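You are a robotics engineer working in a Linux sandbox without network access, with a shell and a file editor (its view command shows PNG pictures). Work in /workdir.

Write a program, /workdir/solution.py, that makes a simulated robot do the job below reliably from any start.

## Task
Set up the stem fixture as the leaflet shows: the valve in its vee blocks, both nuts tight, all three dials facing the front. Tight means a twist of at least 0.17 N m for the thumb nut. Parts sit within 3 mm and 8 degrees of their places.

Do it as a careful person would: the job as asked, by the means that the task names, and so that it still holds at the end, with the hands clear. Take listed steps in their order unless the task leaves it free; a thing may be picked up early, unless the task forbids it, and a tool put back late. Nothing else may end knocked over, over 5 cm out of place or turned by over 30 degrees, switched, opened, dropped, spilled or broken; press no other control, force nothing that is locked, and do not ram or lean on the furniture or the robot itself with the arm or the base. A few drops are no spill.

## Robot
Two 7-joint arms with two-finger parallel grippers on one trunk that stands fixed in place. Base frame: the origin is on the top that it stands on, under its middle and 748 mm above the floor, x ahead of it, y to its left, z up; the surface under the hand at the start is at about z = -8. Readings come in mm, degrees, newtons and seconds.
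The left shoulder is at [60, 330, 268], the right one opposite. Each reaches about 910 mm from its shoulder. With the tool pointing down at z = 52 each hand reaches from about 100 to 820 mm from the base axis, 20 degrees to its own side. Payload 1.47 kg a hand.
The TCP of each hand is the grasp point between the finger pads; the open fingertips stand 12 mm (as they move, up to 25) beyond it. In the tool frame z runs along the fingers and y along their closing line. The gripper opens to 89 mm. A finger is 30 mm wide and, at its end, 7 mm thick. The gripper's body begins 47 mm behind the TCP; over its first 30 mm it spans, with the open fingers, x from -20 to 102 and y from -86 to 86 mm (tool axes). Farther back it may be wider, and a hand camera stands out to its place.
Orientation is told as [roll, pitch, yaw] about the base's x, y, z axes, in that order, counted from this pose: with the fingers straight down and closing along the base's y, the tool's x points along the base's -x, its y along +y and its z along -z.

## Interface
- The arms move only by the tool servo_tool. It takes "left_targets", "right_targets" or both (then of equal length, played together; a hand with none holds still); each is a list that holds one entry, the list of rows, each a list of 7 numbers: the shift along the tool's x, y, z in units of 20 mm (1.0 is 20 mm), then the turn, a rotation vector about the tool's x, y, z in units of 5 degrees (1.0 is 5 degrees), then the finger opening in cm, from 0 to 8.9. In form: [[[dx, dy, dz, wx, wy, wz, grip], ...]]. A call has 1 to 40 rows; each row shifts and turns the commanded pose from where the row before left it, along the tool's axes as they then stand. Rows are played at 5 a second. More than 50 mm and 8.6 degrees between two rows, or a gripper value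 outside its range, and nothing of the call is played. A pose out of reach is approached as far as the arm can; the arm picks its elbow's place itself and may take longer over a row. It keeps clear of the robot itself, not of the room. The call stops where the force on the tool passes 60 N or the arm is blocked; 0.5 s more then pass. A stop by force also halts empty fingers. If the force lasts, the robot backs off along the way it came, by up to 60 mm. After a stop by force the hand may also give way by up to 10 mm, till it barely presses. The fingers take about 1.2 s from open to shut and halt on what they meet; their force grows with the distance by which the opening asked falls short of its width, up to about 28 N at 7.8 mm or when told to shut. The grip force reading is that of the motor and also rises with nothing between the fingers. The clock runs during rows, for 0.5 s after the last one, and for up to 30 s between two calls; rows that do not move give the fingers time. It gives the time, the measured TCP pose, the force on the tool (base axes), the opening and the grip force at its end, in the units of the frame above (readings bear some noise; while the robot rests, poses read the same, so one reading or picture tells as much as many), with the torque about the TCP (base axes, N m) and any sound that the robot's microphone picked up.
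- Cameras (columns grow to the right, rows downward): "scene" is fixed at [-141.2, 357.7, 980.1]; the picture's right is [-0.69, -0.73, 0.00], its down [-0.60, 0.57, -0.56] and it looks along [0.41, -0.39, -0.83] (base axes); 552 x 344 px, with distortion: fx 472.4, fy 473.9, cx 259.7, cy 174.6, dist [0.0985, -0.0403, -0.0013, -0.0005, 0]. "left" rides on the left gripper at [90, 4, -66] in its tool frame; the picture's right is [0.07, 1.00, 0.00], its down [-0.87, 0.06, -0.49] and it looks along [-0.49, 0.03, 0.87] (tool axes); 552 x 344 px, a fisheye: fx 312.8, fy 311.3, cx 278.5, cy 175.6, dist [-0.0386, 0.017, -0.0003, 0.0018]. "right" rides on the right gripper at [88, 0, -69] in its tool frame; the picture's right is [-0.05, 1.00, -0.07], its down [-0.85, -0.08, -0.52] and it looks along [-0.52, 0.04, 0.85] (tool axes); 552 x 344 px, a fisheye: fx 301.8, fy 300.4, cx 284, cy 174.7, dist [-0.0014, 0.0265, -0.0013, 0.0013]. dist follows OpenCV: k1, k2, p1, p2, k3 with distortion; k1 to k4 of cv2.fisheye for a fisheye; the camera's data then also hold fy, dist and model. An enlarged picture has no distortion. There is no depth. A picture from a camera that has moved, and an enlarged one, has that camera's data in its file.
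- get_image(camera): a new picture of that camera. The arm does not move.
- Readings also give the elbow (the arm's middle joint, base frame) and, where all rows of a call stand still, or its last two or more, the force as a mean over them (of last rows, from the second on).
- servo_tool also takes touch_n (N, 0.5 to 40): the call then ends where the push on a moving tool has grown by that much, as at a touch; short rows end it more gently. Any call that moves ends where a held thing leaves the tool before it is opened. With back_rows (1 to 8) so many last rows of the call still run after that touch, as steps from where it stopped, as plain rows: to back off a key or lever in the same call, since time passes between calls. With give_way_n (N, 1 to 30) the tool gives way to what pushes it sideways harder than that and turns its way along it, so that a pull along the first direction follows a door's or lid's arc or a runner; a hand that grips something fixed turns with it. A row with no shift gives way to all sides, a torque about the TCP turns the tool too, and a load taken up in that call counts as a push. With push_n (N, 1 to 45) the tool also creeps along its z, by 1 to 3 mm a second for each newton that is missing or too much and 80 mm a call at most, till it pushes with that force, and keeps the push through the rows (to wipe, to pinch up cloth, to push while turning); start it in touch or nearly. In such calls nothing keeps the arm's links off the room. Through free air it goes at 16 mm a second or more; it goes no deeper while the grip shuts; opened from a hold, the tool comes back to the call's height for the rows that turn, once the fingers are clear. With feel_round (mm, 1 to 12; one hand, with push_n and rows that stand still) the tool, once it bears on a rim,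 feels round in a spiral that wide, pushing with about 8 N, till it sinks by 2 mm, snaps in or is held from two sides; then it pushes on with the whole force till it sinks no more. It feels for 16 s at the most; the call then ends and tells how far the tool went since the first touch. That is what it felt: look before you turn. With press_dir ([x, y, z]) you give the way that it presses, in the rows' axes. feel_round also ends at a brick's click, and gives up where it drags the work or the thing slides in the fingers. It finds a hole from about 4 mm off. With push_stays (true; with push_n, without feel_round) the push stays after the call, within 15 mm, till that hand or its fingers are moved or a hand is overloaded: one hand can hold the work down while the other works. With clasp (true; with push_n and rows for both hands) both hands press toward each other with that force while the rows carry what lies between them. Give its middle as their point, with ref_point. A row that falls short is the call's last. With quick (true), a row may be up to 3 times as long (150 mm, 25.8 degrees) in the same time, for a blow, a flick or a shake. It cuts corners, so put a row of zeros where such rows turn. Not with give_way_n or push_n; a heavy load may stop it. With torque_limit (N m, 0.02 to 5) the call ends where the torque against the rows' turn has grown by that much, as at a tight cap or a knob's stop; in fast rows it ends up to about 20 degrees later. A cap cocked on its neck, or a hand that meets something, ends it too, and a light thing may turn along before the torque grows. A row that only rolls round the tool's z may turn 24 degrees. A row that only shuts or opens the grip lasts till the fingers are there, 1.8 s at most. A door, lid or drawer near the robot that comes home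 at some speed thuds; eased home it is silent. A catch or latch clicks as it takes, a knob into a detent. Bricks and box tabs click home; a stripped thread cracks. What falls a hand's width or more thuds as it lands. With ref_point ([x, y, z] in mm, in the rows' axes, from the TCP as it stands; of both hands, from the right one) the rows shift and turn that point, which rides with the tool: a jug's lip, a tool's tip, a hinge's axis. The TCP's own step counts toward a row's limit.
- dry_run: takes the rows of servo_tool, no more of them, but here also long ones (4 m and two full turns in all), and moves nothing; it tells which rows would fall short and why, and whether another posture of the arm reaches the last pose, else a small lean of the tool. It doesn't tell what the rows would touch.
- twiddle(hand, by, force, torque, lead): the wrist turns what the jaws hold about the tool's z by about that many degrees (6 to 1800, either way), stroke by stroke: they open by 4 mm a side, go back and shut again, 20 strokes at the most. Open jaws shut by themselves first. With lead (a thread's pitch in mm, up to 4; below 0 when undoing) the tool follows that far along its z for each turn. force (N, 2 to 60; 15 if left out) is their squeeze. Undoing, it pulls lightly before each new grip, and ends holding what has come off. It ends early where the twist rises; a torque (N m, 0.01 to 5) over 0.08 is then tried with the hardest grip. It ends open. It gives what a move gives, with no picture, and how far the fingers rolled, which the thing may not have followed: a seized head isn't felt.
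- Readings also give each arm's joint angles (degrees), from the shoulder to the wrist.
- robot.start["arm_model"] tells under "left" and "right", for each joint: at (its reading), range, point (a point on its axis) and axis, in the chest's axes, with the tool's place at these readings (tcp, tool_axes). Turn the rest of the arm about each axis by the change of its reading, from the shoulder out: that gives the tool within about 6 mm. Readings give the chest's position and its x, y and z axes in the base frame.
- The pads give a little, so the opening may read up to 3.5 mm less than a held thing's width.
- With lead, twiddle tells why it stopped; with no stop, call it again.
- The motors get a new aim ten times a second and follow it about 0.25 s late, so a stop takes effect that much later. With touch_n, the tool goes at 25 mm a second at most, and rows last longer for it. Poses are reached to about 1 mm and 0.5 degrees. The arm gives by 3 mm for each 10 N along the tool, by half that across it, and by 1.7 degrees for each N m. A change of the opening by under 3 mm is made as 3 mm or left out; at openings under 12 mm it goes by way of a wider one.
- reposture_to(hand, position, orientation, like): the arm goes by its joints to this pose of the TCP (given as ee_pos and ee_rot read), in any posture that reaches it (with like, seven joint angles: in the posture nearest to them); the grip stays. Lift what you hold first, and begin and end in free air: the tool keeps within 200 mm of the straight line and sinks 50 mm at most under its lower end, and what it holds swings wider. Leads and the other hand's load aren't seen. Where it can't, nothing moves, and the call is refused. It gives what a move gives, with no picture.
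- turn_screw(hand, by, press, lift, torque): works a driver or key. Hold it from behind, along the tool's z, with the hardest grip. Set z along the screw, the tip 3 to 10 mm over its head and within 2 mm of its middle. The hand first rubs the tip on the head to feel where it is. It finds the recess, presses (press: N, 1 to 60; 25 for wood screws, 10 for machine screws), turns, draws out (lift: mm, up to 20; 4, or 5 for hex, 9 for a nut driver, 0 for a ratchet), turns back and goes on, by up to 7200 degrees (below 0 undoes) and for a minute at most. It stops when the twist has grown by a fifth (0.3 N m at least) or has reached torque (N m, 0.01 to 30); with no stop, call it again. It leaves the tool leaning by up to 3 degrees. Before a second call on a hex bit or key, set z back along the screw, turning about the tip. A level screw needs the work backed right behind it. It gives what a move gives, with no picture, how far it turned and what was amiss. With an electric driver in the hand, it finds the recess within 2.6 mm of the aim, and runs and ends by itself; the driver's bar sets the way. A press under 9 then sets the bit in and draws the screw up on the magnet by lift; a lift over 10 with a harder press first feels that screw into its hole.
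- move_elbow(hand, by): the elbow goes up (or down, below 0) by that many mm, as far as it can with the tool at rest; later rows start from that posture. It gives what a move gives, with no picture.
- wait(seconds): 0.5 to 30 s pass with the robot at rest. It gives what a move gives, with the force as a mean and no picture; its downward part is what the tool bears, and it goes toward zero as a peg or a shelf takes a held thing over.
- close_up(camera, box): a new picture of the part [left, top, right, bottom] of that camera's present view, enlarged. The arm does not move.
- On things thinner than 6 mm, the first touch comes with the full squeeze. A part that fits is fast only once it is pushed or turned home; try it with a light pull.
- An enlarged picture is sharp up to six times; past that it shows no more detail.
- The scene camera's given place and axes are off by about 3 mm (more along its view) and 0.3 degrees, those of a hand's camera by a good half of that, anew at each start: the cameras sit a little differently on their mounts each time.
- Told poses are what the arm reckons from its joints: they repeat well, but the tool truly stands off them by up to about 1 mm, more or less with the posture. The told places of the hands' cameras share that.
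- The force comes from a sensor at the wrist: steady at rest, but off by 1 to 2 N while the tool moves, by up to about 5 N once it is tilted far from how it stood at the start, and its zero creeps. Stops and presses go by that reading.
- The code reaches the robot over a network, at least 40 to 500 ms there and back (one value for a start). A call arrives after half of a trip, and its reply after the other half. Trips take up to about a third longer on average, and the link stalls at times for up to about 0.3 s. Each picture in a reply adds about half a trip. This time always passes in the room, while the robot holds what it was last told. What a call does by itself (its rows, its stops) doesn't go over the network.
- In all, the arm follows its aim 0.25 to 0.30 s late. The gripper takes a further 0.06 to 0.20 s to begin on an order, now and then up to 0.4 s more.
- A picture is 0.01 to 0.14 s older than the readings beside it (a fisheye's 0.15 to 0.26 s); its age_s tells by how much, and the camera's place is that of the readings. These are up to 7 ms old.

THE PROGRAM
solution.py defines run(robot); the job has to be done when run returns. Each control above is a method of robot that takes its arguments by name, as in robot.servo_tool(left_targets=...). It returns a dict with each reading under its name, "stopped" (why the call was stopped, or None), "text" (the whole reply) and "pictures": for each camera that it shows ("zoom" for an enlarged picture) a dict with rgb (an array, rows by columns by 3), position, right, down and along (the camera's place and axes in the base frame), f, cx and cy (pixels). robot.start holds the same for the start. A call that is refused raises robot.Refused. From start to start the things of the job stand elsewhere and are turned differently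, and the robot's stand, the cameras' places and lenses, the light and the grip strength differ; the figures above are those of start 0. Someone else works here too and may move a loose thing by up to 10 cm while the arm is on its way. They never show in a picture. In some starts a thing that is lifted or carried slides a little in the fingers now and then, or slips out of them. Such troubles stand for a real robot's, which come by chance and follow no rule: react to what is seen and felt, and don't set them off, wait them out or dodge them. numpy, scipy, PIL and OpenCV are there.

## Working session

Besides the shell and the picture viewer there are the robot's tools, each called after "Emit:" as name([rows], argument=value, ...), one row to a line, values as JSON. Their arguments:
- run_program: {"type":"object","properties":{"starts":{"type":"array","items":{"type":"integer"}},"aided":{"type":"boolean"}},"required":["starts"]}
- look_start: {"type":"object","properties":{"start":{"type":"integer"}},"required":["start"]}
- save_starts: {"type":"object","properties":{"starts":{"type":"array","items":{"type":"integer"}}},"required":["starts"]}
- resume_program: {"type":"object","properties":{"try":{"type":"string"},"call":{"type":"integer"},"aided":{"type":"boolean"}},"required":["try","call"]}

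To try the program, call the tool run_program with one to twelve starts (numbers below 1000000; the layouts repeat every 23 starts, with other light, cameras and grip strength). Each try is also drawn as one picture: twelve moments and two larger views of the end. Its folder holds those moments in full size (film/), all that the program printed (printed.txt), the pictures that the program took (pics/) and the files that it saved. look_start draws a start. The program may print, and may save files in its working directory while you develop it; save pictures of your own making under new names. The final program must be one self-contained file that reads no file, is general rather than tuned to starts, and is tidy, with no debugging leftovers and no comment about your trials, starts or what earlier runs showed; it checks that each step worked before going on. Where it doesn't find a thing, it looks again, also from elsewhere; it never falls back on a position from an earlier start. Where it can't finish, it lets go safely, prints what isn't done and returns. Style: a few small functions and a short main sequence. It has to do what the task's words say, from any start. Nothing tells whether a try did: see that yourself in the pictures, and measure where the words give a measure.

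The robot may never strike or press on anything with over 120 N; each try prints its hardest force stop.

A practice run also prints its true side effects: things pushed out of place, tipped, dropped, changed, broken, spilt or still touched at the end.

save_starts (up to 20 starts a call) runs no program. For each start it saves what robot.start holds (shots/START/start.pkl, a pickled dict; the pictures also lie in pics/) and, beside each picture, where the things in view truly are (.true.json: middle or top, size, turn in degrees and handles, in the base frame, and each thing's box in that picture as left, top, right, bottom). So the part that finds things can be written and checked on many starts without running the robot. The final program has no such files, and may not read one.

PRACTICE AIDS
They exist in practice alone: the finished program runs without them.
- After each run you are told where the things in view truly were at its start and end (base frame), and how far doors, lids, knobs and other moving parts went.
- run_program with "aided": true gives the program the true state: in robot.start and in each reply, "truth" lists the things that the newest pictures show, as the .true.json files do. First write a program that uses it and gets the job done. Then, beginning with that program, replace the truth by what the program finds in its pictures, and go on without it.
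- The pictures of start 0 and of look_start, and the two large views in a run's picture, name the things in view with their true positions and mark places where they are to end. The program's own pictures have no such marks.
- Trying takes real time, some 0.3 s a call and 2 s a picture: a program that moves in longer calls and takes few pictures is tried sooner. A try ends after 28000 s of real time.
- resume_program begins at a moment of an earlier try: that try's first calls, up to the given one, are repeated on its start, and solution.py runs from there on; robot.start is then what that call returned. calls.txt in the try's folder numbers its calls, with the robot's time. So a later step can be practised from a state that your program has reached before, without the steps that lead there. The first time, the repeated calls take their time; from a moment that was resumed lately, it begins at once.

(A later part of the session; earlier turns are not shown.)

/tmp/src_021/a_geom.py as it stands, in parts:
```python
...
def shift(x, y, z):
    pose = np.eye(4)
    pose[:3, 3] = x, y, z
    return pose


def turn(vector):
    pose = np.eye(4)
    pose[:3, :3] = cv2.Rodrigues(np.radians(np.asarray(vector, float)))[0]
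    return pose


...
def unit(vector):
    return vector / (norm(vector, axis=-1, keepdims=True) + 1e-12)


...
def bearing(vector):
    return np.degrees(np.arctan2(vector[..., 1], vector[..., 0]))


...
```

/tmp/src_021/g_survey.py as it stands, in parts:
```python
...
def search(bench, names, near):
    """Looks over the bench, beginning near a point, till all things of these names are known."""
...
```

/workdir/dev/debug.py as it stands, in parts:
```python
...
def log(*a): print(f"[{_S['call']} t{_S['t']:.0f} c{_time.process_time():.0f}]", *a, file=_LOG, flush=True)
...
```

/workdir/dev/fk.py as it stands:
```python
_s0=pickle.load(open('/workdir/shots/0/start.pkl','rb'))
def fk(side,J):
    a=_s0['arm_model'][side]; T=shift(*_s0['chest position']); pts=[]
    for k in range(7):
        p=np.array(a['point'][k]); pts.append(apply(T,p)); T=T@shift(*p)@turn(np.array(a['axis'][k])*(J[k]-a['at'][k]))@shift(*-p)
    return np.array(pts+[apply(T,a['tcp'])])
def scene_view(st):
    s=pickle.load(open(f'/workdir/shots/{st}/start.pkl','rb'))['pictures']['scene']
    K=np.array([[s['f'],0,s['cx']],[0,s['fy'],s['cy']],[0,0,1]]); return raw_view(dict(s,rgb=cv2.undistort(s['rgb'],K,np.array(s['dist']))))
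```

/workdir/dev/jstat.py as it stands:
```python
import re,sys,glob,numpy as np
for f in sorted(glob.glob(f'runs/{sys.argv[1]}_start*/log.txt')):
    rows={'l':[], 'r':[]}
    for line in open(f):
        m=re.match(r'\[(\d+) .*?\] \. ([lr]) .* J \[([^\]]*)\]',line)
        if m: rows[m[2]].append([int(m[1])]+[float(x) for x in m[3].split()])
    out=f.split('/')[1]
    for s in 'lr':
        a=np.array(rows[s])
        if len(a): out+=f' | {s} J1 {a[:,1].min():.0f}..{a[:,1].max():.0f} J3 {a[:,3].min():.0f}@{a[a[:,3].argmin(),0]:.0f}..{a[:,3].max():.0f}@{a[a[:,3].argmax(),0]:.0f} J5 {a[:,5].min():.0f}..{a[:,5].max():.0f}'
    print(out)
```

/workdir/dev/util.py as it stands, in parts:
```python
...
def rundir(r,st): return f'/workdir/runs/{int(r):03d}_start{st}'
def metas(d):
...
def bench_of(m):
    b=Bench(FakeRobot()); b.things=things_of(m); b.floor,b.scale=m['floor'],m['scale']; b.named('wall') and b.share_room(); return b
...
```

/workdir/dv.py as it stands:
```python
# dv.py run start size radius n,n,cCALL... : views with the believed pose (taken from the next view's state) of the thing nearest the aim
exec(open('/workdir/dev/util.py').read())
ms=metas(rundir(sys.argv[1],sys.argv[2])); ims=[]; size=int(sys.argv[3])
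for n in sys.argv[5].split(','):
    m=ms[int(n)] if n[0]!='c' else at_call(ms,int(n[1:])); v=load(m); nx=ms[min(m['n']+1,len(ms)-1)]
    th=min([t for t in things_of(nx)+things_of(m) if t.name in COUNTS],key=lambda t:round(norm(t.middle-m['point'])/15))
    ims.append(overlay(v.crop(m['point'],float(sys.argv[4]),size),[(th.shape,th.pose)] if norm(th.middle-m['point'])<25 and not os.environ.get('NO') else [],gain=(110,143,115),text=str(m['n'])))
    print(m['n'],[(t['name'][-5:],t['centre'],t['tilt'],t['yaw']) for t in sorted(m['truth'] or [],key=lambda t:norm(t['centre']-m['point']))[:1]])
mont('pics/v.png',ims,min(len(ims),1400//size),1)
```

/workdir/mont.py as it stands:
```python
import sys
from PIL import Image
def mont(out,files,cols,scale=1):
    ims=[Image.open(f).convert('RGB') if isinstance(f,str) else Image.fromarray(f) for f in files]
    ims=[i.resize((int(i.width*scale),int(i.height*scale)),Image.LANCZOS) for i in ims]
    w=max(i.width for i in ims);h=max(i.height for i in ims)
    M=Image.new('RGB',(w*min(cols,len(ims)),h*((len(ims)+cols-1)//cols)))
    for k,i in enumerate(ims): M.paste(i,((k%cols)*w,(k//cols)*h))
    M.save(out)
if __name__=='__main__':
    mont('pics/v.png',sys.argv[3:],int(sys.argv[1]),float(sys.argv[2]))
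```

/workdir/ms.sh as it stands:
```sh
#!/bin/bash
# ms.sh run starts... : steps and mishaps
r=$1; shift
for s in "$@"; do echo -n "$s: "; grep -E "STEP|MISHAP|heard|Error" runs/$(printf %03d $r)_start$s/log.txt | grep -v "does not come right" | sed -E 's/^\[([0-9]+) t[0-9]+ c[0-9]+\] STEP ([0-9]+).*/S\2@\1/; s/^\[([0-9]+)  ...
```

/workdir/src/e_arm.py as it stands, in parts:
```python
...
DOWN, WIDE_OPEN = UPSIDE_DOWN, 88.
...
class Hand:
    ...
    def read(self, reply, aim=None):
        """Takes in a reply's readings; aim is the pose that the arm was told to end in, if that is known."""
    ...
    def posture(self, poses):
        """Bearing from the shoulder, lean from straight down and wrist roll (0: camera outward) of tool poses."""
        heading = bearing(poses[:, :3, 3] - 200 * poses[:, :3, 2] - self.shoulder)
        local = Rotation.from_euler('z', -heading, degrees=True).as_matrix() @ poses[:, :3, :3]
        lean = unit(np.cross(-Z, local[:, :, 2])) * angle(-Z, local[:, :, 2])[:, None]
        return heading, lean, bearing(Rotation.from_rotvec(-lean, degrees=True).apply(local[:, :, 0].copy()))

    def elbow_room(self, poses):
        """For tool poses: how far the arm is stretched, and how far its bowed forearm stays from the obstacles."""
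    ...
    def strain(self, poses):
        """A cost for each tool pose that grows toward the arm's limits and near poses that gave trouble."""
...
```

```bash
cd /workdir && grep -nE "track|large|found" runs/023_start26/log.txt | head -12 | cut -c1-220; cat dev/util.py; cat src/b_kit.py | sed -n 1,129p
```

```text
67:[73 t110 c6] track [ (439.0 318.9 1.6|x-178 z0/-130) [v14] [8 8 0.30 0.01 0.01 8] 25] -> [0.57 (449.8 319.2 1.6|x-178 z0/-63)] cpu 0.1
93:[85 t122 c11] track [ (286.5 -274.0 20.3|x-8 z90/86) [v23] [8 8 8 10 10 10] 25] -> [0.57 (285.7 -273.7 20.4|x-20 z91/86)] cpu 0.1
164:[133 t209 c21] track [ (470.4 165.1 14.7|x109 z0/-100) [v35] [8 8 0.30 0.01 0.01 8] 10 False] -> [0.00 (476.5 181.0 14.7|x108 z0/-101)] cpu 0.1
184:[146 t224 c25] track [ (485.5 73.5 14.7|x103 z0/102) [v40] [8 8 0.30 0.01 0.01 8] 10 False] -> [0.83 (485.1 73.9 14.7|x103 z0/130)] cpu 0.1
215:[168 t253 c25] track [ (178.1 154.2 14.7|x73 z0/-61) [v43] [8 8 0.30 0.01 0.01 8] 10 False] -> [0.86 (178.1 154.0 14.7|x73 z0/-83)] cpu 0.1
247:[190 t285 c27] track [ (453.7 234.5 17.5|x-2 z0/118) [v46] [8 8 0.30 0.01 0.01 8] 10 False] -> [0.74 (453.1 233.5 17.5|x-1 z0/-143)] cpu 0.1
248:[190 t285 c27] track [ (453.1 233.5 17.5|x-1 z0/-143) [v46] [8 8 0.30 0.01 0.01 8] 5] -> [0.74 (453.1 233.5 17.5|x-1 z0/-92)] cpu 0.1
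279:[212 t318 c30] track [ (193.5 264.6 17.5|x-0 z0/154) [v49] [8 8 0.30 0.01 0.01 8] 10 False] -> [0.71 (192.2 265.7 17.5|x-1 z0/-36)] cpu 0.1
280:[212 t318 c30] track [ (192.2 265.7 17.5|x-1 z0/-36) [v49] [8 8 0.30 0.01 0.01 8] 5] -> [0.71 (192.2 265.7 17.4|x-3 z0/-36)] cpu 0.1
314:[237 t358 c31] track [ (285.7 -273.7 23.4|x-20 z91/86) [v52 v53] [8 8 8 10 10 10] 10 True] -> [0.65 (287.4 -276.2 26.4|x-20 z91/86)] cpu 0.3
322:[245 t373 c32] track [ (287.4 -276.2 26.4|x-20 z91/86) [v52 v53 v54] [8 8 8 10 10 10] 10 True] -> [0.59 (287.5 -276.1 26.0|x-20 z91/86)] cpu 0.5
374:[269 t418 c39] track [ (287.1 402.8 23.7|x0 z0/-155) [v57] [8 8 0.30 0.01 0.01 8] 10 False] -> [0.69 (286.4 403.0 23.9|x1 z0/-133)] cpu 0.1
import glob,pickle,sys,numpy as np
np.set_printoptions(precision=2,suppress=True,linewidth=200)
sys.path.insert(0,'/workdir')
from mont import mont
for _f in sorted(glob.glob('/workdir/src/*.py')): exec(compile(open(_f).read(),_f,'exec'))
def raw_view(s,e=None):
    T=np.eye(4);T[:3]=np.c_[s['right'],s['down'],s['along'],s['position']]
    T[:3,:3]=Rotation.from_matrix(T[:3,:3]).as_matrix()
    if e is not None: T=T@nudge(e)
    return View(np.dstack([s['rgb']/140,np.ones(s['rgb'].shape[:2])]).astype(np.float32),T,s['f'],(s['cx'],s['cy']),side=s.get('cam'))
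def overlay(view,items=(),k=1,gain=(140,140,140),text=None):
    im=np.clip(view.image[...,:3]*gain,0,255).astype(np.uint8); im=cv2.resize(im,None,fx=k,fy=k,interpolation=cv2.INTER_CUBIC)
    for sh,T in items:
        _,px,n,l=drawing(sh,T,view); t=n[:,::-1]*[1,-1]*l[:,None]*.22
        for a,b in zip(px-t,px+t): cv2.line(im,tuple(np.int32(((a+.5)*k-.5)*16)),tuple(np.int32(((b+.5)*k-.5)*16)),(255,0,255),1,cv2.LINE_AA,4)
    if text: cv2.putText(im,text,(3,12),0,.42,(255,255,0),1,cv2.LINE_AA)
    return im
import os,time
def rundir(r,st): return f'/workdir/runs/{int(r):03d}_start{st}'
def metas(d):
    out=[];f=open(d+'/views.pkl','rb')
    while True:
        try: out.append(pickle.load(f))
        except EOFError: break
    fs=sorted(glob.glob(d+'/pics/*_zoom.png'),key=lambda s:int(os.path.basename(s).split('_')[0]))
    if len(fs)==len(out)+1: fs=fs[1:]
    for m,fn in zip(out,fs): m['file']=fn
    return out
BODY=robot_body([(60,330,268),(60,-330,268)])
def load(m):
    rgb=cv2.imread(m['file'])[...,::-1]; mask=cv2.imdecode(m['mask'],0)
    v=View(np.dstack([rgb/m['colour'],mask]).astype(np.float32),m['pose'],m['focal'],m['centre'],[BODY],m['side']); v.n=m['n']; v.m=m
    return v
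def P(T):
    if T is None: return None
    return '(%.1f %.1f %.1f|x%.0f z%.0f/%.0f)' % (*T[:3, 3], bearing(T[:3, 0]), angle(T[:3, 2], Z), bearing(T[:3, 2]))
NAMES={'vee block':'vee block','end stop':'end stop','spacer pillar':'pillar','gauge bridge':'bridge','setting valve':'valve','gauge bush':'bush','dial gauge':'dial','thumb nut':'nut'}
def truth_of(ms):
    out={}
    for m in ms:
        for t in m['truth'] or []: out[(t['name'],tuple(t['centre']))]=dict(t,name=NAMES[t['name']])
    return list(out.values())
def things_of(m):
    return [BODY]+[Thing(n,shape_of(n,1.06 if n=='leaflet' else 1. if n in ('wall','foot') else m['scale']),T,f) for n,T,f in m['things'] if n!='robot']
def compare(things,tr,lim=3):
    o=[];used=set()
    for t in tr:
        c=np.array(t['centre']);cand=[x for x in things if x.name==t['name']]
        ctr=lambda x: x.middle
        x=min(cand,key=lambda x:norm(ctr(x)-c),default=None)
        if x is None or norm(ctr(x)-c)>25: o.append(f"MISS {t['name']}{c}t{t['tilt']:.0f}"); continue
        used.add(x); d=ctr(x)-c; dt=angle(x.pose[:3,2],Z)-t['tilt']
        if norm(d)>lim or (abs(dt)>6 and x.name!='valve'): o.append(f"{x.name}{c} d{d.round(1)} t{t['tilt']:.0f}{dt:+.0f}")
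    return o+[f"EXTRA {x.name}{P(x.pose)}" for x in things if x.name in COUNTS and x not in used]
class FakeRobot:
    Refused=KeyError
    def __init__(s): s.start=pickle.load(open('/workdir/shots/0/start.pkl','rb'))
def bench_of(m):
    b=Bench(FakeRobot()); b.things=things_of(m); b.floor,b.scale=m['floor'],m['scale']; b.named('wall') and b.share_room(); return b
def at_call(ms,c): return [m for m in ms if m['call']<=c][-1]
# ---------------------------------------------------------------- the kit, at scale 1
# The plate's x runs to the right and its y to the back as seen from the front, the side with the label.
# A dial's z runs up its stem and it faces along its -y. The valve's head lies along its z.

PLATE_TOP, PIN_TOP, STOP_PIN_TOP, STUD_TOP = 19., 29.7, 42.3, 97.3
STUDS, STOP_PINS, VEE_PINS, GAUGE_HOLES = (-105., 105.), (-78.9, 67.7), (-43., 43.), (0., -43., 43.)
BRIDGE_TOP = PLATE_TOP + 49.7 + 11.4
SAME, ON_SIDE, UPSIDE_DOWN, LEANING = np.eye(4), turn(90 * Y), turn(180 * Y), turn(60 * X)


def ring(radius, height, pose=SAME):
    return lathe([(radius, height)], pose)


def pin(x, y, radius, top, chamfer):
    return 'steel', lathe([(radius, PLATE_TOP), (radius, top - chamfer), (radius - chamfer, top)], shift(x, y, 0), 16)


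def rod(*profile):
    return 'steel', lathe(profile, sides=16)


def vee_half(side):
    section = (0, -15.8), (19.6, -15.8), (19.6, 15.8), (9.1, 15.8), (0, 6.8)
    return 'blue', np.array([(x, side * y, z) for x in (-9.4, 9.4) for y, z in section])


DRAWINGS = {
    'plate': ([('iron', np.vstack([box([-126.6, 126.6], [-47, 47], [5.5, 17.1]),
                                   box([-124.7, 124.7], [-45.1, 45.1], [PLATE_TOP])]))]
              + [pin(x, 0, 3.7, STUD_TOP, .9) for x in STUDS] + [pin(x, 0, 3.7, STOP_PIN_TOP, .6) for x in STOP_PINS]
              + [pin(x, y, 2.25, PIN_TOP, .6) for x in VEE_PINS for y in (-12.15, 12.15)]
              + [('dark', lathe([(4.4, 0), (4.4, 22)], shift(x, y, 0), 12))
                 for x in (-116.4, 116.4) for y in (-36.6, 36.6)],
              [np.array([[-42, -47, 6.5], [42, -47, 6.5], [42, -47, 15], [-42, -47, 15]])]),
    'tray': ([('wood', box([-102.5, 102.5], [-106, 106], [0, 7.5])), ('wood', box([-94, 94], [53, 79.7], [7.5, 47]))]
             + [('wood', lathe([(2.8, 7.5), (2.8, 15)], shift(x, -13.5, 0), 12)) for x in (-70.3, 0, 70.3)]
             + [('wood', np.array([(x + dx, -74.2 + side * y, z) for dx in (-5, 5)
                                   for y, z in ((0, 7.5), (13, 7.5), (13, 33), (9.5, 33), (0, 23.5))]))
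                for x in (-40, 46) for side in (-1, 1)],
             [ring(4.7, 47, shift(x, 66.2, 0)) for x in (-70.3, 0, 70.3)]),
    'leaflet': ([('paper', np.vstack([apply(LEANING, box([-202, 202], [0, 289], [0])), box([-190, 190], [190], [0])]))], []),
    'foot': ([('iron', box([-86.5, 82.5], [-68.5, 68.5], [-8, 0]))], []),
    'hand': ([('dark', lathe([(100, 25), (100, -330)], sides=12))], []),
    'work': ([('iron', box([-120, 120], [-22, 22], [0, 130])), ('table', box([-1200, 1200], [-1200, 1200], [-40, 0]))], []),
    'wall': ([('paper', box([-1200, 1200], [255, 700], [0, 1500]))], []),
    'vee block': ([vee_half(-1), vee_half(1)], [ring(3.9, 15.8, shift(0, y, 0) @ UPSIDE_DOWN) for y in (-12.15, 12.15)]),
    'end stop': ([('steel', lathe([(9.4, -18.65), (9.4, 17.5), (8.3, 18.65)]))],
                 [ring(9.4, z * side, pose) for z, side, pose in ((5.9, 1, SAME), (7.3, -1, UPSIDE_DOWN))]
                 + [ring(5.3, 18.65, UPSIDE_DOWN)]),
    'valve': ([('green', lathe([(3.1, 1.2), (3.1, 10)], sides=16)), rod((3, -63), (3, 1.2)), rod((3, 10), (3, 49)),
               rod((3, 49), (7.3, 56.2)), ('steel', lathe([(7.3, 56.2), (15.8, 61.2), (15.8, 63)]))],
              [ring(3.1, z * side, pose) for z in (1.2, 10) for side, pose in ((1, SAME), (-1, UPSIDE_DOWN))]),
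    'pillar': ([('dark', lathe([(8.7, -24.85), (9.2, -24.35), (9.2, 24.35), (8.7, 24.85)]))],
               [ring(5.35, 24.85, pose) for pose in (SAME, UPSIDE_DOWN)]),
    'bridge': ([('red', box([-118.4, 118.4], [-14.8, 14.8], [-5.7, 5.7]))],
               [ring(5.4 if x in STUDS else 7.8, 5.7, shift(x, 0, 0) @ pose)
                for x in STUDS + GAUGE_HOLES for pose in (SAME, UPSIDE_DOWN)]),
    'nut': ([('steel', lathe([(12, -1.9), (11.5, 7.15)])), ('steel', lathe([(7.8, -7.15), (7.8, -1.9)]))],
            [ring(5, 7.15, pose) for pose in (SAME, UPSIDE_DOWN)]),
    'bush': ([('brass', lathe([(10.3, 1.7), (10.3, 9), (9.8, 9.5)])), ('brass', lathe([(6.3, -9.5), (6.4, 1.7)]))],
             [ring(5.4, 9.5), ring(4.3, 9.5, UPSIDE_DOWN)]),
    'dial': ([('case', lathe([(17.65, -8.8), (17.65, 5.5)], turn(90 * X))),
              ('face', lathe([(18.9, 5.5), (18.9, 7.9), (17.9, 8.9)], turn(90 * X))),
              rod((2.9, 17), (2.9, 25.2)), rod((6.4, -17.6), (6.4, -22.2)),
              rod((3.65, -22.2), (3.65, -43), (1.7, -46)), rod((1.7, -46), (1.7, -57.5), (.8, -60))],
             [ring(1.9, 8.9, turn(90 * X)), np.array([[.6, -8.9, 2], [.5, -8.9, 15], [-.5, -8.9, 15], [-.6, -8.9, 2]])]),
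}
COUNTS = {'vee block': 2, 'end stop': 2, 'valve': 1, 'pillar': 2, 'bridge': 1, 'nut': 2, 'bush': 3, 'dial': 3}
SMALL = 'vee block', 'bush', 'nut', 'end stop', 'pillar', 'dial'
ROUND, SUPPORTS = ('end stop', 'valve', 'pillar', 'nut', 'bush'), ('plate', 'tray')

# The ways in which a part can lie, from the handiest to the least handy.
RESTS = {
    'vee block': [SAME, ON_SIDE, turn(90 * X), UPSIDE_DOWN],
    'end stop': [SAME, ON_SIDE, UPSIDE_DOWN],
    'valve': [turn(84 * Y), ON_SIDE, UPSIDE_DOWN],
    'pillar': [SAME, ON_SIDE],
    'bridge': [SAME, turn(90 * X)],
    'nut': [SAME, ON_SIDE, UPSIDE_DOWN, turn(52 * Y)],
    'bush': [SAME, ON_SIDE, UPSIDE_DOWN, turn(71 * Y)],
    'dial': [turn(75 * Y), turn(75 * Y) @ turn(180 * Z), turn(-90 * X), turn(90 * X)],
}

# The radii between which a part's top face is plain only if the part stands upright.
PLAIN_TOPS = {'nut': (6.5, 9.5), 'end stop': (2, 6.5)}

# Where a part can be gripped: a frame between the pads with its y along the closing line, the width,
# the half sizes of the patch that a pad can touch (along the frame's x and z), and the cost of choosing that grip.
ACROSS, ENDWISE = turn(90 * Z), turn(90 * X) @ spins(2)
GRIPS = {
    'vee block': [(ACROSS, 18.8, 15, 15, 0), (SAME, 39.2, 9, 15, .1)] + [(frame, 31.6, 9, 15, 3) for frame in ENDWISE],
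    'end stop': [(SAME, 18.9, 0, 18, 0)] + [(frame, 37.3, 6, 6, 3) for frame in ENDWISE],
    'valve': [(shift(0, 0, z), 7, 0, 13, abs(z - 6) / 40) for z in (-6, 6, 16, 28)],
    'pillar': [(SAME, 18.4, 0, 24, 0), (ENDWISE[0], 49.7, 6, 6, 3)],
    'bridge': [(shift(x, 0, 0), 29.6, 15, 5.5, abs(x) / 30) for x in (-44, -22, 0, 22, 44)],
    'nut': [(shift(0, 0, 2.6), 23.6, 0, 4.5, 0)] + [(frame, 14.3, 6, 6, 3) for frame in ENDWISE],
    'bush': [(shift(0, 0, 5.5), 20.4, 0, 3.8, 0), (shift(0, 0, -3.9), 12.7, 0, 5.5, .3)]
            + [(frame, 19, 5, 5, 3) for frame in ENDWISE],
    'dial': [(spin, 17.8, 11, 15, 0) for spin in spins(2)]
            + [(spin @ turn(skew * Y) @ ACROSS, 37.5, 8.8, 0, .2 + abs(skew) / 40)
               for skew in (0, -30, 30, -50, 50) for spin in spins(2)]
            + [(shift(0, 0, -40) @ spin, 7.4, 0, 3, 4) for spin in spins(12)],
}

# For turning a part at its place from straight above: the height of the fingertips on it, and its width there.
TURNING_GRIPS = {'nut': (-2.4, 23.6), 'dial': (13, 17.8)}


@lru_cache
def shape_of(name, scale):
    return Shape(*DRAWINGS[name], scale)


def symmetries(name):
    """The turns that leave a part looking the same."""
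    turns = spins(24 if name in ROUND else 1 if name == 'dial' else 2)
    return np.vstack([turns, turns @ UPSIDE_DOWN]) if name in ('pillar', 'bridge') else turns


def resting_turns(name, handy):
    """The orientations in which to look for a part: the usual ones or the others."""
    rests = RESTS[name][:1] if handy else RESTS[name][1:]
    if name == 'dial':
        rests = RESTS[name] if handy else [SAME] + [turn(lean * Y) @ spin for lean in (70, 100) for spin in spins(8)]
    count, span = (15, 180) if name in ('vee block', 'pillar') else (30, 360)
    return [spin @ rest for rest in rests for spin in spins(1 if name in ROUND and abs(rest[2, 2]) > .99 else count, span)]
```

```bash
cd /workdir && cat > dev/seatstat.py <<'E'
import re,sys,glob,collections,numpy as np
S=collections.defaultdict(list);C=collections.defaultdict(list);H=collections.defaultdict(list)
for f in sorted(glob.glob('runs/02[0-3]_start*/log.txt')+glob.glob('runs/01[789]_start*/log.txt')):
    sc=[];tr=[];ih=[]
    for line in open(f):
        m=re.search(r'refine seat ([\d.]+)',line)
        if m: sc.append(float(m[1]))
        m=re.search(r'refine in_hand ([\d.]+)',line)
        if m: ih.append(float(m[1]))
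        if ' pic ' in line: sc=[];tr=[];ih=[]
        m=re.search(r'\] track .*-> \[ ?([\d.]+)',line)
        if m: tr.append(float(m[1]))
        m=re.search(r'check_seat \[ ?([a-z ]+)\(.*-> None',line)
        if m and sc: S[m[1]].append((max(sc),f[5:-8]))
        m=re.search(r'confirm \[ ?([a-z ]+)\(.*-> None',line)
        if m and tr: C[m[1]].append((max(tr),f[5:-8]))
        m=re.search(r'in_hand \[ ?\[[\d.]+ ([a-z ]+)\(',line)
        if m and ih: H[m[1]].append((max(ih),f[5:-8]))
for nm,D in (('seat',S),('confirm',C),('in_hand',H)):
  for k,v in D.items():
    v.sort(); print(nm,k,len(v),np.percentile([a for a,_ in v],[5,25,50,90]).round(2),v[:4])
E
python3 dev/seatstat.py; NO= python3 dv.py 23 26 460 200 13,14 | tail -2
```

```text
seat right vee block 11 [0.76 0.77 0.78 0.8 ] [(0.76, '018_start21'), (0.77, '018_start12'), (0.77, '018_start18'), (0.77, '018_start22')]
seat left end stop 24 [0.62 0.63 0.67 0.74] [(0.6, '018_start14'), (0.62, '018_start13'), (0.62, '019_start3'), (0.63, '018_start15')]
seat right end stop 11 [0.64 0.67 0.68 0.77] [(0.63, '019_start22'), (0.64, '018_start22'), (0.67, '018_start21'), (0.67, '019_start11')]
seat right valve 13 [0.46 0.52 0.53 0.56] [(0.45, '019_start19'), (0.46, '018_start12'), (0.52, '018_start15'), (0.52, '018_start18')]
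seat left pillar 18 [0.67 0.68 0.71 0.74] [(0.66, '018_start17'), (0.67, '018_start13'), (0.67, '019_start32'), (0.68, '018_start15')]
seat right pillar 15 [0.62 0.67 0.7  0.73] [(0.61, '019_start22'), (0.63, '018_start22'), (0.66, '018_start21'), (0.67, '018_start21')]
seat right bridge 4 [0.75 0.77 0.78 0.8 ] [(0.74, '019_start22'), (0.78, '019_start12'), (0.79, '018_start18'), (0.8, '018_start12')]
seat right nut 32 [0.47 0.58 0.7  0.79] [(0.36, '019_start19'), (0.44, '019_start19'), (0.5, '019_start12'), (0.51, '019_start3')]
seat right bush 37 [0.53 0.73 0.78 0.82] [(0.43, '019_start19'), (0.44, '019_start19'), (0.55, '019_start19'), (0.6, '019_start12')]
seat left dial 21 [0.43 0.47 0.52 0.61] [(0.38, '018_start12'), (0.43, '019_start1'), (0.45, '019_start12'), (0.46, '019_start19')]
seat right dial 53 [0.5  0.53 0.59 0.62] [(0.49, '018_start16'), (0.49, '018_start16'), (0.5, '018_start16'), (0.5, '018_start17')]
seat left vee block 26 [0.71 0.81 0.82 0.86] [(0.6, '018_start18'), (0.69, '018_start19'), (0.77, '018_start16'), (0.79, '019_start1')]
seat left valve 4 [0.42 0.45 0.48 0.57] [(0.41, '018_start16'), (0.46, '018_start14'), (0.51, '018_start17'), (0.59, '018_start13')]
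seat left bridge 12 [0.78 0.8  0.81 0.82] [(0.77, '019_start32'), (0.79, '019_start19'), (0.8, '019_start1'), (0.8, '019_start3')]
seat left nut 32 [0.48 0.59 0.7  0.77] [(0.43, '019_start19'), (0.46, '019_start19'), (0.5, '018_start18'), (0.53, '019_start0')]
seat left bush 11 [0.72 0.74 0.78 0.81] [(0.71, '019_start32'), (0.72, '018_start13'), (0.74, '019_start11'), (0.75, '018_start14')]
seat vee block 38 [0.79 0.81 0.83 0.87] [(0.76, '023_start25'), (0.78, '023_start31'), (0.79, '021_start30'), (0.79, '021_start35')]
seat end stop 38 [0.57 0.63 0.68 0.73] [(0.56, '021_start23'), (0.56, '021_start28'), (0.57, '023_start34'), (0.58, '023_start26')]
seat valve 19 [0.37 0.45 0.5  0.55] [(0.36, '021_start30'), (0.37, '021_start24'), (0.4, '021_start23'), (0.43, '023_start36')]
seat pillar 38 [0.63 0.67 0.7  0.74] [(0.58, '021_start30'), (0.62, '021_start23'), (0.63, '021_start24'), (0.63, '023_start33')]
seat bridge 19 [0.67 0.8  0.82 0.84] [(0.35, '023_start26'), (0.71, '021_start35'), (0.79, '023_start33'), (0.79, '023_start34')]
seat nut 72 [0.54 0.67 0.72 0.78] [(0.38, '021_start23'), (0.42, '023_start31'), (0.52, '021_start23'), (0.53, '021_start11')]
seat bush 51 [0.7  0.74 0.78 0.84] [(0.67, '021_start35'), (0.69, '021_start30'), (0.7, '023_start34'), (0.71, '021_start23')]
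seat dial 179 [0.48 0.57 0.61 0.66] [(0.38, '023_start38'), (0.43, '021_start23'), (0.43, '023_start29'), (0.44, '023_start38')]
confirm dial 452 [0.46 0.52 0.55 0.61] [(0.34, '021_start28'), (0.37, '019_start12'), (0.37, '021_start23'), (0.39, '021_start30')]
confirm vee block 85 [0.7  0.77 0.8  0.85] [(0.45, '018_start19'), (0.62, '018_start18'), (0.69, '023_start38'), (0.7, '021_start24')]
confirm end stop 92 [0.44 0.59 0.63 0.71] [(0.37, '019_start3'), (0.39, '018_start20'), (0.42, '019_start3'), (0.43, '018_start20')]
confirm valve 72 [0.48 0.5  0.52 0.58] [(0.45, '018_start14'), (0.47, '021_start34'), (0.47, '021_start35'), (0.47, '023_start39')]
confirm pillar 76 [0.52 0.65 0.68 0.74] [(0.46, '021_start34'), (0.46, '023_start34'), (0.47, '021_start35'), (0.51, '018_start14')]
confirm bridge 38 [0.75 0.78 0.8  0.83] [(0.66, '023_start26'), (0.73, '021_start35'), (0.75, '018_start16'), (0.76, '021_start34')]
confirm nut 74 [0.47 0.56 0.6  0.69] [(0.39, '018_start18'), (0.42, '021_start23'), (0.45, '018_start12'), (0.46, '019_start22')]
confirm bush 159 [0.42 0.57 0.73 0.82] [(0.06, '023_start26'), (0.15, '023_start26'), (0.25, '023_start29'), (0.28, '023_start26')]
in_hand dial 154 [0.38 0.48 0.52 0.61] [(0.27, '018_start15'), (0.27, '021_start11'), (0.33, '018_start12'), (0.34, '021_start28')]
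in_hand vee block 81 [0.63 0.68 0.7  0.78] [(0.42, '018_start19'), (0.52, '023_start29'), (0.62, '018_start22'), (0.63, '018_start22')]
in_hand end stop 76 [0.45 0.51 0.54 0.61] [(0.26, '018_start20'), (0.35, '018_start20'), (0.43, '018_start15'), (0.44, '019_start3')]
in_hand valve 37 [0.35 0.41 0.43 0.49] [(0.32, '018_start14'), (0.35, '021_start37'), (0.35, '023_start36'), (0.37, '018_start12')]
in_hand pillar 72 [0.52 0.58 0.62 0.67] [(0.48, '018_start13'), (0.49, '019_start22'), (0.5, '018_start17'), (0.5, '021_start28')]
in_hand bridge 37 [0.68 0.77 0.79 0.83] [(0.63, '023_start26'), (0.65, '023_start26'), (0.69, '021_start35'), (0.73, '018_start18')]
in_hand nut 73 [0.44 0.55 0.61 0.69] [(0.4, '021_start34'), (0.41, '021_start24'), (0.42, '023_start25'), (0.43, '023_start38')]
in_hand bush 123 [0.5  0.58 0.63 0.68] [(0.45, '021_start35'), (0.46, '021_start30'), (0.47, '019_start22'), (0.49, '018_start12')]Traceback (most recent call last):
  File "/workdir/dv.py", line 6, in <module>
    th=min([t for t in things_of(nx)+things_of(m) if t.name in COUNTS],key=lambda t:round(norm(t.middle-m['point'])/15))
ValueError: min() iterable argument is empty
```

View /workdir/pics/v.png

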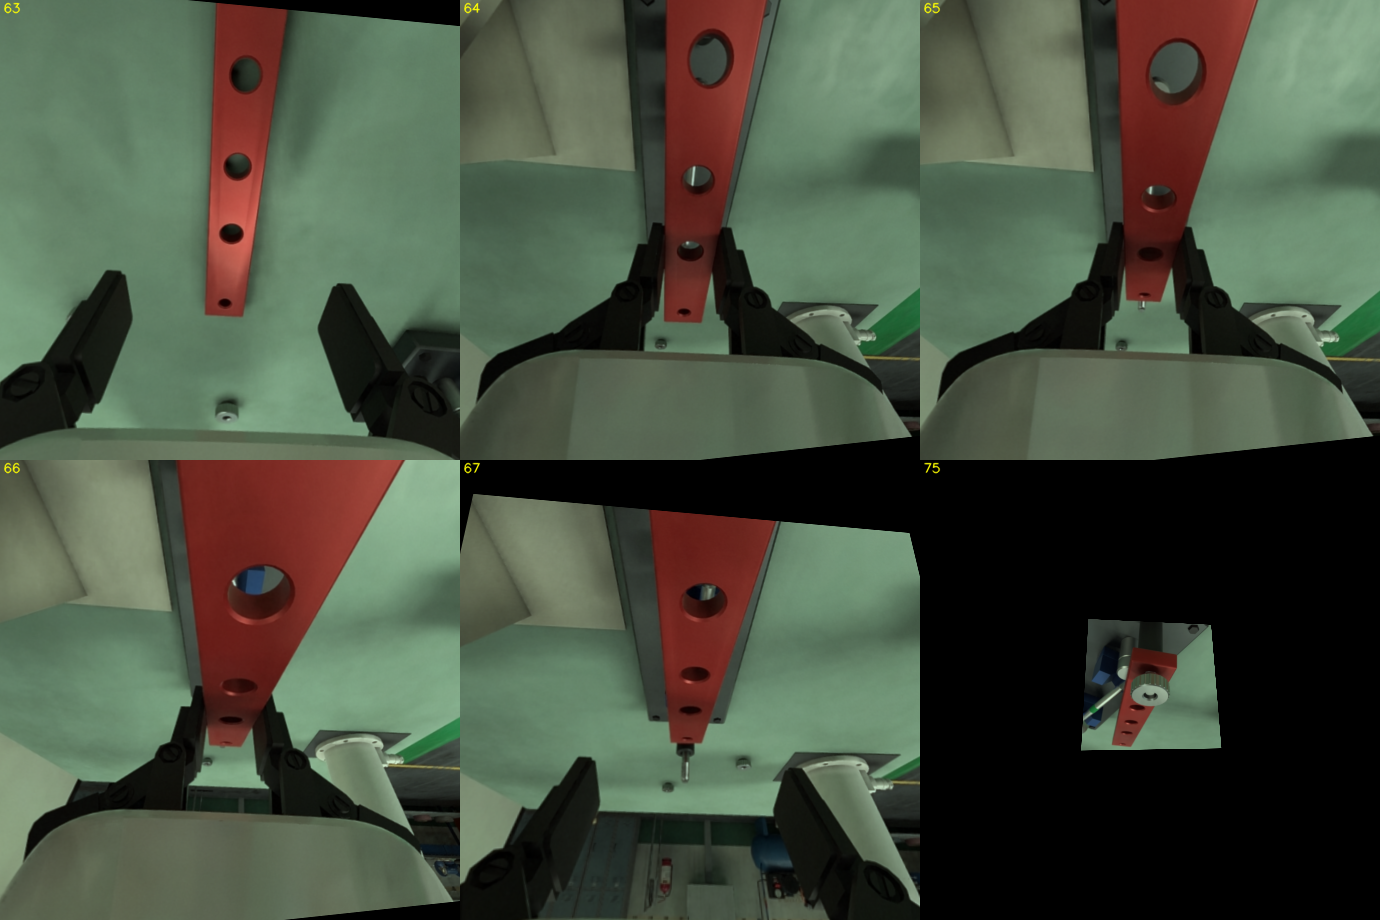

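```bash
cd /workdir && grep -m2 " J " runs/023_start57/log.txt | cut -c1-200; sed -i 's/\\\] \\. (\[lr\]) \.\* J \\\[/\\] \\. +([lr]) .* J +\\[/' dev/jstat.py; grep re.match dev/jstat.py; python3 dev/jstat.py 023; python3 dev/jstat.py 022; python3 dev/jstat.py 021
```

```text
[1 t1 c0]   . l move_elbow {'by': 300} [375.9 111.4 313.6] [0 0 0] F [0.1 0.  0.1] w 88.8 J [  51  -19  -14  121   -5   77 -141] left hand out of reach, approached as far as the arm can: row 1
[3 t3 c0]   . l 5  [380.2 140.  352. ] [-3  3 26] F [0.1 0.  0. ] w 88.8 J [  46  -22  -14  118   -1   82 -122] 
        m=re.match(r'\[(\d+) .*?\] \. +([lr]) .* J +\[([^\]]*)\]',line)
023_start25
023_start26
023_start29
023_start31
023_start33
023_start34
023_start36
023_start38
023_start39
023_start57
022_start11
021_start11
021_start23
021_start24
021_start27
021_start28
021_start30
021_start34
021_start35
021_start37
021_start43
```

```bash
cd /workdir && sed -i 's/\\\] \\\. +/\\] +\\. +/' dev/jstat.py; for r in 023 022 021 019; do python3 dev/jstat.py $r; done
```

```text
023_start25 | l J1 -175..62 J3 -34@1..156@330 J5 -60..50 | r J1 -71..51 J3 -32@728..61@577 J5 -68..48
023_start26 | l J1 -86..82 J3 -41@1145..116@842 J5 -39..91 | r J1 -110..64 J3 -41@99..80@119 J5 -37..51
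023_start29 | l J1 -175..53 J3 -42@728..170@263 J5 -66..106 | r J1 -51..86 J3 -69@642..77@777 J5 -41..93
023_start31 | l J1 -175..61 J3 -39@43..159@327 J5 -53..61 | r J1 -72..176 J3 -128@703..71@130 J5 -124..41
023_start33 | l J1 -107..52 J3 -38@52..151@343 J5 -44..61 | r J1 -175..103 J3 -120@621..164@254 J5 -63..83
023_start34 | l J1 -20..176 J3 -155@64..48@391 J5 -59..129 | r J1 -62..86 J3 -42@719..60@780 J5 -64..116
023_start36 | l J1 -79..125 J3 -82@176..63@103 J5 -74..128 | r J1 -62..72 J3 -42@645..92@629 J5 -40..48
023_start38 | l J1 -68..111 J3 -120@651..114@557 J5 -73..66 | r J1 -87..48 J3 -42@94..128@245 J5 -38..53
023_start39 | l J1 -75..94 J3 -42@142..68@517 J5 -69..52 | r J1 -68..91 J3 -42@88..129@601 J5 -83..117
023_start57 | l J1 30..175 J3 -154@64..2@37 J5 -73..52 | r J1 -66..47 J3 -33@22..43@70 J5 -25..42
022_start11 | l J1 -6..70 J3 -44@70..35@225 J5 -76..90 | r J1 -57..78 J3 -58@315..68@244 J5 -32..84
021_start11 | l J1 -21..116 J3 -67@1531..50@394 J5 -137..120 | r J1 -59..89 J3 -50@118..48@179 J5 -80..54
021_start23 | l J1 -47..50 J3 -39@44..77@580 J5 -58..36 | r J1 -67..70 J3 -41@469..66@455 J5 -94..69
021_start24 | l J1 -63..72 J3 -40@193..83@798 J5 -96..84 | r J1 -138..84 J3 -42@105..59@538 J5 -99..33
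021_start27 | l J1 -62..90 J3 -74@207..67@509 J5 -88..89 | r J1 -175..62 J3 -37@107..146@238 J5 -47..48
021_start28 | l J1 -175..65 J3 -41@468..162@781 J5 -51..56 | r J1 -175..88 J3 -42@83..152@358 J5 -72..70
021_start30 | l J1 -175..71 J3 -40@48..155@321 J5 -52..66 | r J1 -84..67 J3 -61@608..62@200 J5 -85..118
021_start34 | l J1 6..70 J3 -39@145..27@790 J5 -28..39 | r J1 -62..120 J3 -34@179..66@230 J5 -65..43
021_start35 | l J1 -175..81 J3 -41@52..139@683 J5 -62..37 | r J1 -175..77 J3 -55@563..171@774 J5 -56..60
021_start37 | l J1 -100..76 J3 -40@412..62@239 J5 -33..156 | r J1 -43..98 J3 -42@85..35@525 J5 -41..79
021_start43 | l J1 -58..71 J3 -43@389..109@568 J5 -116..54 | r J1 -68..88 J3 -42@92..55@272 J5 -136..58
019_start0 | l J1 -175..43 J3 -39@55..158@293 J5 -45..45 | r J1 -72..68 J3 -40@113..82@546 J5 -64..100
019_start1 | l J1 -46..74 J3 -41@49..49@119 J5 -38..100 | r J1 -62..70 J3 -38@534..68@396 J5 -92..45
019_start11 | l J1 -13..75 J3 -30@764..50@433 J5 -31..150 | r J1 -61..94 J3 -41@117..66@451 J5 -85..78
019_start12 | l J1 -74..71 J3 -40@405..80@753 J5 -33..150 | r J1 -175..42 J3 -64@850..170@534 J5 -122..84
019_start19 | l J1 -49..145 J3 -160@967..55@252 J5 -43..53 | r J1 -51..85 J3 -33@157..69@200 J5 -38..68
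019_start22 | l J1 -160..90 J3 -74@285..158@514 J5 -72..79 | r J1 -97..85 J3 -136@633..57@482 J5 -63..88
019_start3 | l J1 -85..69 J3 -40@275..95@658 J5 -38..87 | r J1 -175..70 J3 -42@114..152@320 J5 -79..115
019_start32 | l J1 -59..137 J3 -103@623..118@467 J5 -72..54 | r J1 -51..128 J3 -67@697..106@787 J5 -54..126
```

```bash
cd /workdir && cat > /tmp/t.py <<'E'
exec(open('/workdir/dev/util.py').read()); exec(open('/workdir/dev/fk.py').read())
for j4 in (90,95,100,105,110,115):
    for j6 in (180-j4,):
        p=fk('left',[25,0,0,j4,0,j6,0]); d=p[-1]-p[0]; print(j4,j6,p[-1],norm(d[:2]),d[2],bearing(d), unit(p[-1]-p[-2]))
p=fk('right',[25,0,0,100,0,80,0]); print(p[-1])
for r,s in ((23,57),(19,19),(23,25),(19,22),(23,38)):
    ms=metas(rundir(r,s)); b=bench_of(ms[-1])
    for h in b.hands:
        ps=np.array([shift(*h.shoulder)@turn(-a*h.outward*Z)@shift(480,0,70)@turn(180*Z)@DOWN for a in (0,10,20,30,40,50)])
        print(s,h.side,h.strain(ps),h.elbow_room(ps)[1],h.posture(ps)[2][:1])
E
python3 /tmp/t.py; grep -h reposture runs/023_start*/log.txt | cut -c1-330 | tail -3
```

```text
90 90 [487.05 130.87 391.65] 471.06185092239525 123.6499613093709 -24.993545175218568 [ 0. -0. -1.]
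95 85 [491.99 128.56 361.51] 476.51438933506097 93.51271699124152 -24.993556049037277 [ 0. -0. -1.]
100 80 [494.53 127.38 331.01] 479.3194688395381 63.01497699754111 -24.99356923995653 [ 0. -0. -1.]
105 75 [494.66 127.32 300.39] 479.45574428095614 32.38885994379473 -24.99358482664872 [ 0. -0. -1.]
110 70 [492.36 128.39 269.87] 476.9221826862717 1.86746151891316 -24.99360294945358 [ 0. -0. -1.]
115 65 [487.66 130.58 239.68] 471.73807112614094 -28.31691959860254 -24.99362381581708 [ 0. -0. -1.]
[ 494.39 -127.54  331.04]
57 left [1.12 0.38 0.38 0.38 0.38 0.38] [ 80.13 107.5  118.72 131.43 145.22 159.7 ] [-0.]
57 right [0.38 0.38 0.38 0.38 0.38 0.38] [436.66 436.66 384.76 303.94 220.59 147.64] [-0.]
19 left [0.38 0.38 0.38 0.38 0.38 0.38] [400.4  353.3  318.93 298.32 280.14 201.51] [-0.]
19 right [ inf  inf 0.38 0.38 0.38 0.38] [-17.26  41.13 109.05 184.41 241.36 286.  ] [-0.]
25 left [0.38 0.38 0.38 0.38 0.38 0.38] [245.64 253.11 274.94 310.46 358.6  417.89] [-0.]
25 right [0.38 0.38 0.38 0.38 0.38 0.38] [247.05 254.16 275.65 310.84 358.69 417.72] [-0.]
22 left [0.38 0.38 0.38 0.38 0.38 0.38] [255.11 261.88 283.03 317.92 365.48 424.27] [-0.]
22 right [0.38 0.38 0.38 0.38 0.38 0.38] [250.99 258.8  280.96 316.79 365.21 424.74] [-0.]
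38 left [0.38 0.38 0.38 0.38 0.38 0.38] [237.72 242.72 262.14 295.4  341.49 399.  ] [-0.]
38 right [0.38 0.38 0.38 0.38 0.38 0.38] [219.56 229.14 253.01 290.45 340.3  401.07] [-0.]
[803 t1768 c143]   . l reposture_to {'position': [278.3, -17.6, 100.8], 'orientation': [-20.5, 44.9, -92.0], 'like': [76.58, 38.5, -40.0, 88.4, 35.7, 101.4, 156.5]} [278.3 -17.2 100.8] [-21  45 -92] F [ 0.8 -0.5 -0.7] w 87.9 J [ 87  45 -37  88  13 103 142] hardest press of base, trunk or arm so far: 57 N
[816 t1794 c146]   . l reposture_to {'position': [607.6, -29.3, 221.7], 'orientation': [25.4, -36.3, -151.7], 'like': [39.76, 40.4, -40.0, 70.6, 76.0, 83.7, 38.9]} [607.3 -29.2 221.2] [  25  -36 -151] F [ 0.9 -0.8 -1.5] w 35.3 J [ 40  44 -35  70  65  89  37] hardest press of base, trunk or arm so far: 57 N
[38 t57 c4]   . l reposture_to {'position': [662.0, -38.9, 135.3], 'orientation': [0.0, -0.2, 58.5], 'like': [47.64, 59.3, -40.0, 41.9, 40.1, 78.9, -89.3]} [662.4 -38.5 135.2] [ 0  0 58] F [-0.4  0.  -0.1] w 88.8 J [  44   64  -36   40   31   83 -100] 
```

```bash
cd /workdir && for f in runs/023_start*/log.txt; do echo $f $(grep -o "^\[[0-9]* \|hardest press of base, trunk or arm so far: [0-9]* N" $f | awk '/^\[/{c=$1} /hardest/{if($0!=p){print c, $(NF-1)}; p=$0}'); done; ./ms.sh 23 25 29 31 33 34 36 38 39; grep -c leant runs/023_start*/log.txt
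```

```text
runs/023_start25/log.txt
runs/023_start26/log.txt
runs/023_start29/log.txt
runs/023_start31/log.txt
runs/023_start33/log.txt
runs/023_start34/log.txt [770 57
runs/023_start36/log.txt
runs/023_start38/log.txt
runs/023_start39/log.txt
runs/023_start57/log.txt
25: S0@148 S1@173 S2@196 S3@218 S4@244 S5@278 S6@305 S7@329 S8@352 S9@391 S10@434 S11@457 S12@480 S13@503 S14@556 S15@615 S13@710 S14@718 
29: S0@120 S1@142 [148 vee block is not where it was] S2@175 S3@197 S4@223 S5@253 S6@283 S7@306 S8@328 S9@367 S10@410 S11@433 [446 stopped in row 1 (right hand): the held thing le] S12@539 S13@620 S14@659 [713 stopped in row 5 (left hand): the held thing lef] S15@788 S13@883 S14@891 
31: S0@116 [131 fingers did not get hold of the vee block] [139 vee block is not where it was] S1@167 S2@215 S3@237 S4@264 S5@294 S6@322 S7@347 S8@369 S9@413 S10@457 S11@480 S12@503 S13@527 S14@566 S15@624 <647 thud stopped in row > [647 stopped in row 8 (right hand): the held thing le] S13@748 S14@753 
33: S0@141 S1@193 S2@215 S3@237 S4@263 S5@298 S6@321 S7@349 S8@372 S9@411 S10@454 S11@479 S12@504 S13@526 S14@561 S15@614 S13@670 S14@678 
34: S0@162 S1@185 S2@207 S3@229 S4@251 S5@281 S6@305 S7@327 S8@356 S9@398 S10@443 S11@466 S12@498 S13@553 S14@634 S15@717 [768 stopped in row 4 (left hand): the arm was blocke] [771 stopped in row 4 (left hand): the arm was blocke] S13@863 S14@868 
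36: S0@142 S1@166 S2@190 S3@214 S4@237 S5@267 S6@290 S7@312 S8@335 S9@374 S10@413 S11@435 S12@458 S13@481 S14@537 S15@601 S13@691 S14@701 
38: S0@127 S1@151 S2@173 S3@196 S4@218 S5@250 S6@276 S7@300 [313 stopped in row 1 (left hand): the held thing lef] S8@342 S9@381 S10@420 S11@446 S12@469 S13@494 S14@533 S15@602 S13@688 S14@696 
39: S0@150 S1@175 S2@198 S3@220 S4@243 S5@273 S6@297 S7@321 S8@343 S9@382 S10@421 S11@443 S12@465 S13@491 [515 fingers did not get hold of the dial] S14@575 S15@674 [682 dial is not where it was] S13@742 S14@750 
runs/023_start25/log.txt:0
runs/023_start26/log.txt:0
runs/023_start29/log.txt:0
runs/023_start31/log.txt:0
runs/023_start33/log.txt:0
runs/023_start34/log.txt:2
runs/023_start36/log.txt:0
runs/023_start38/log.txt:0
runs/023_start39/log.txt:0
runs/023_start57/log.txt:0
```

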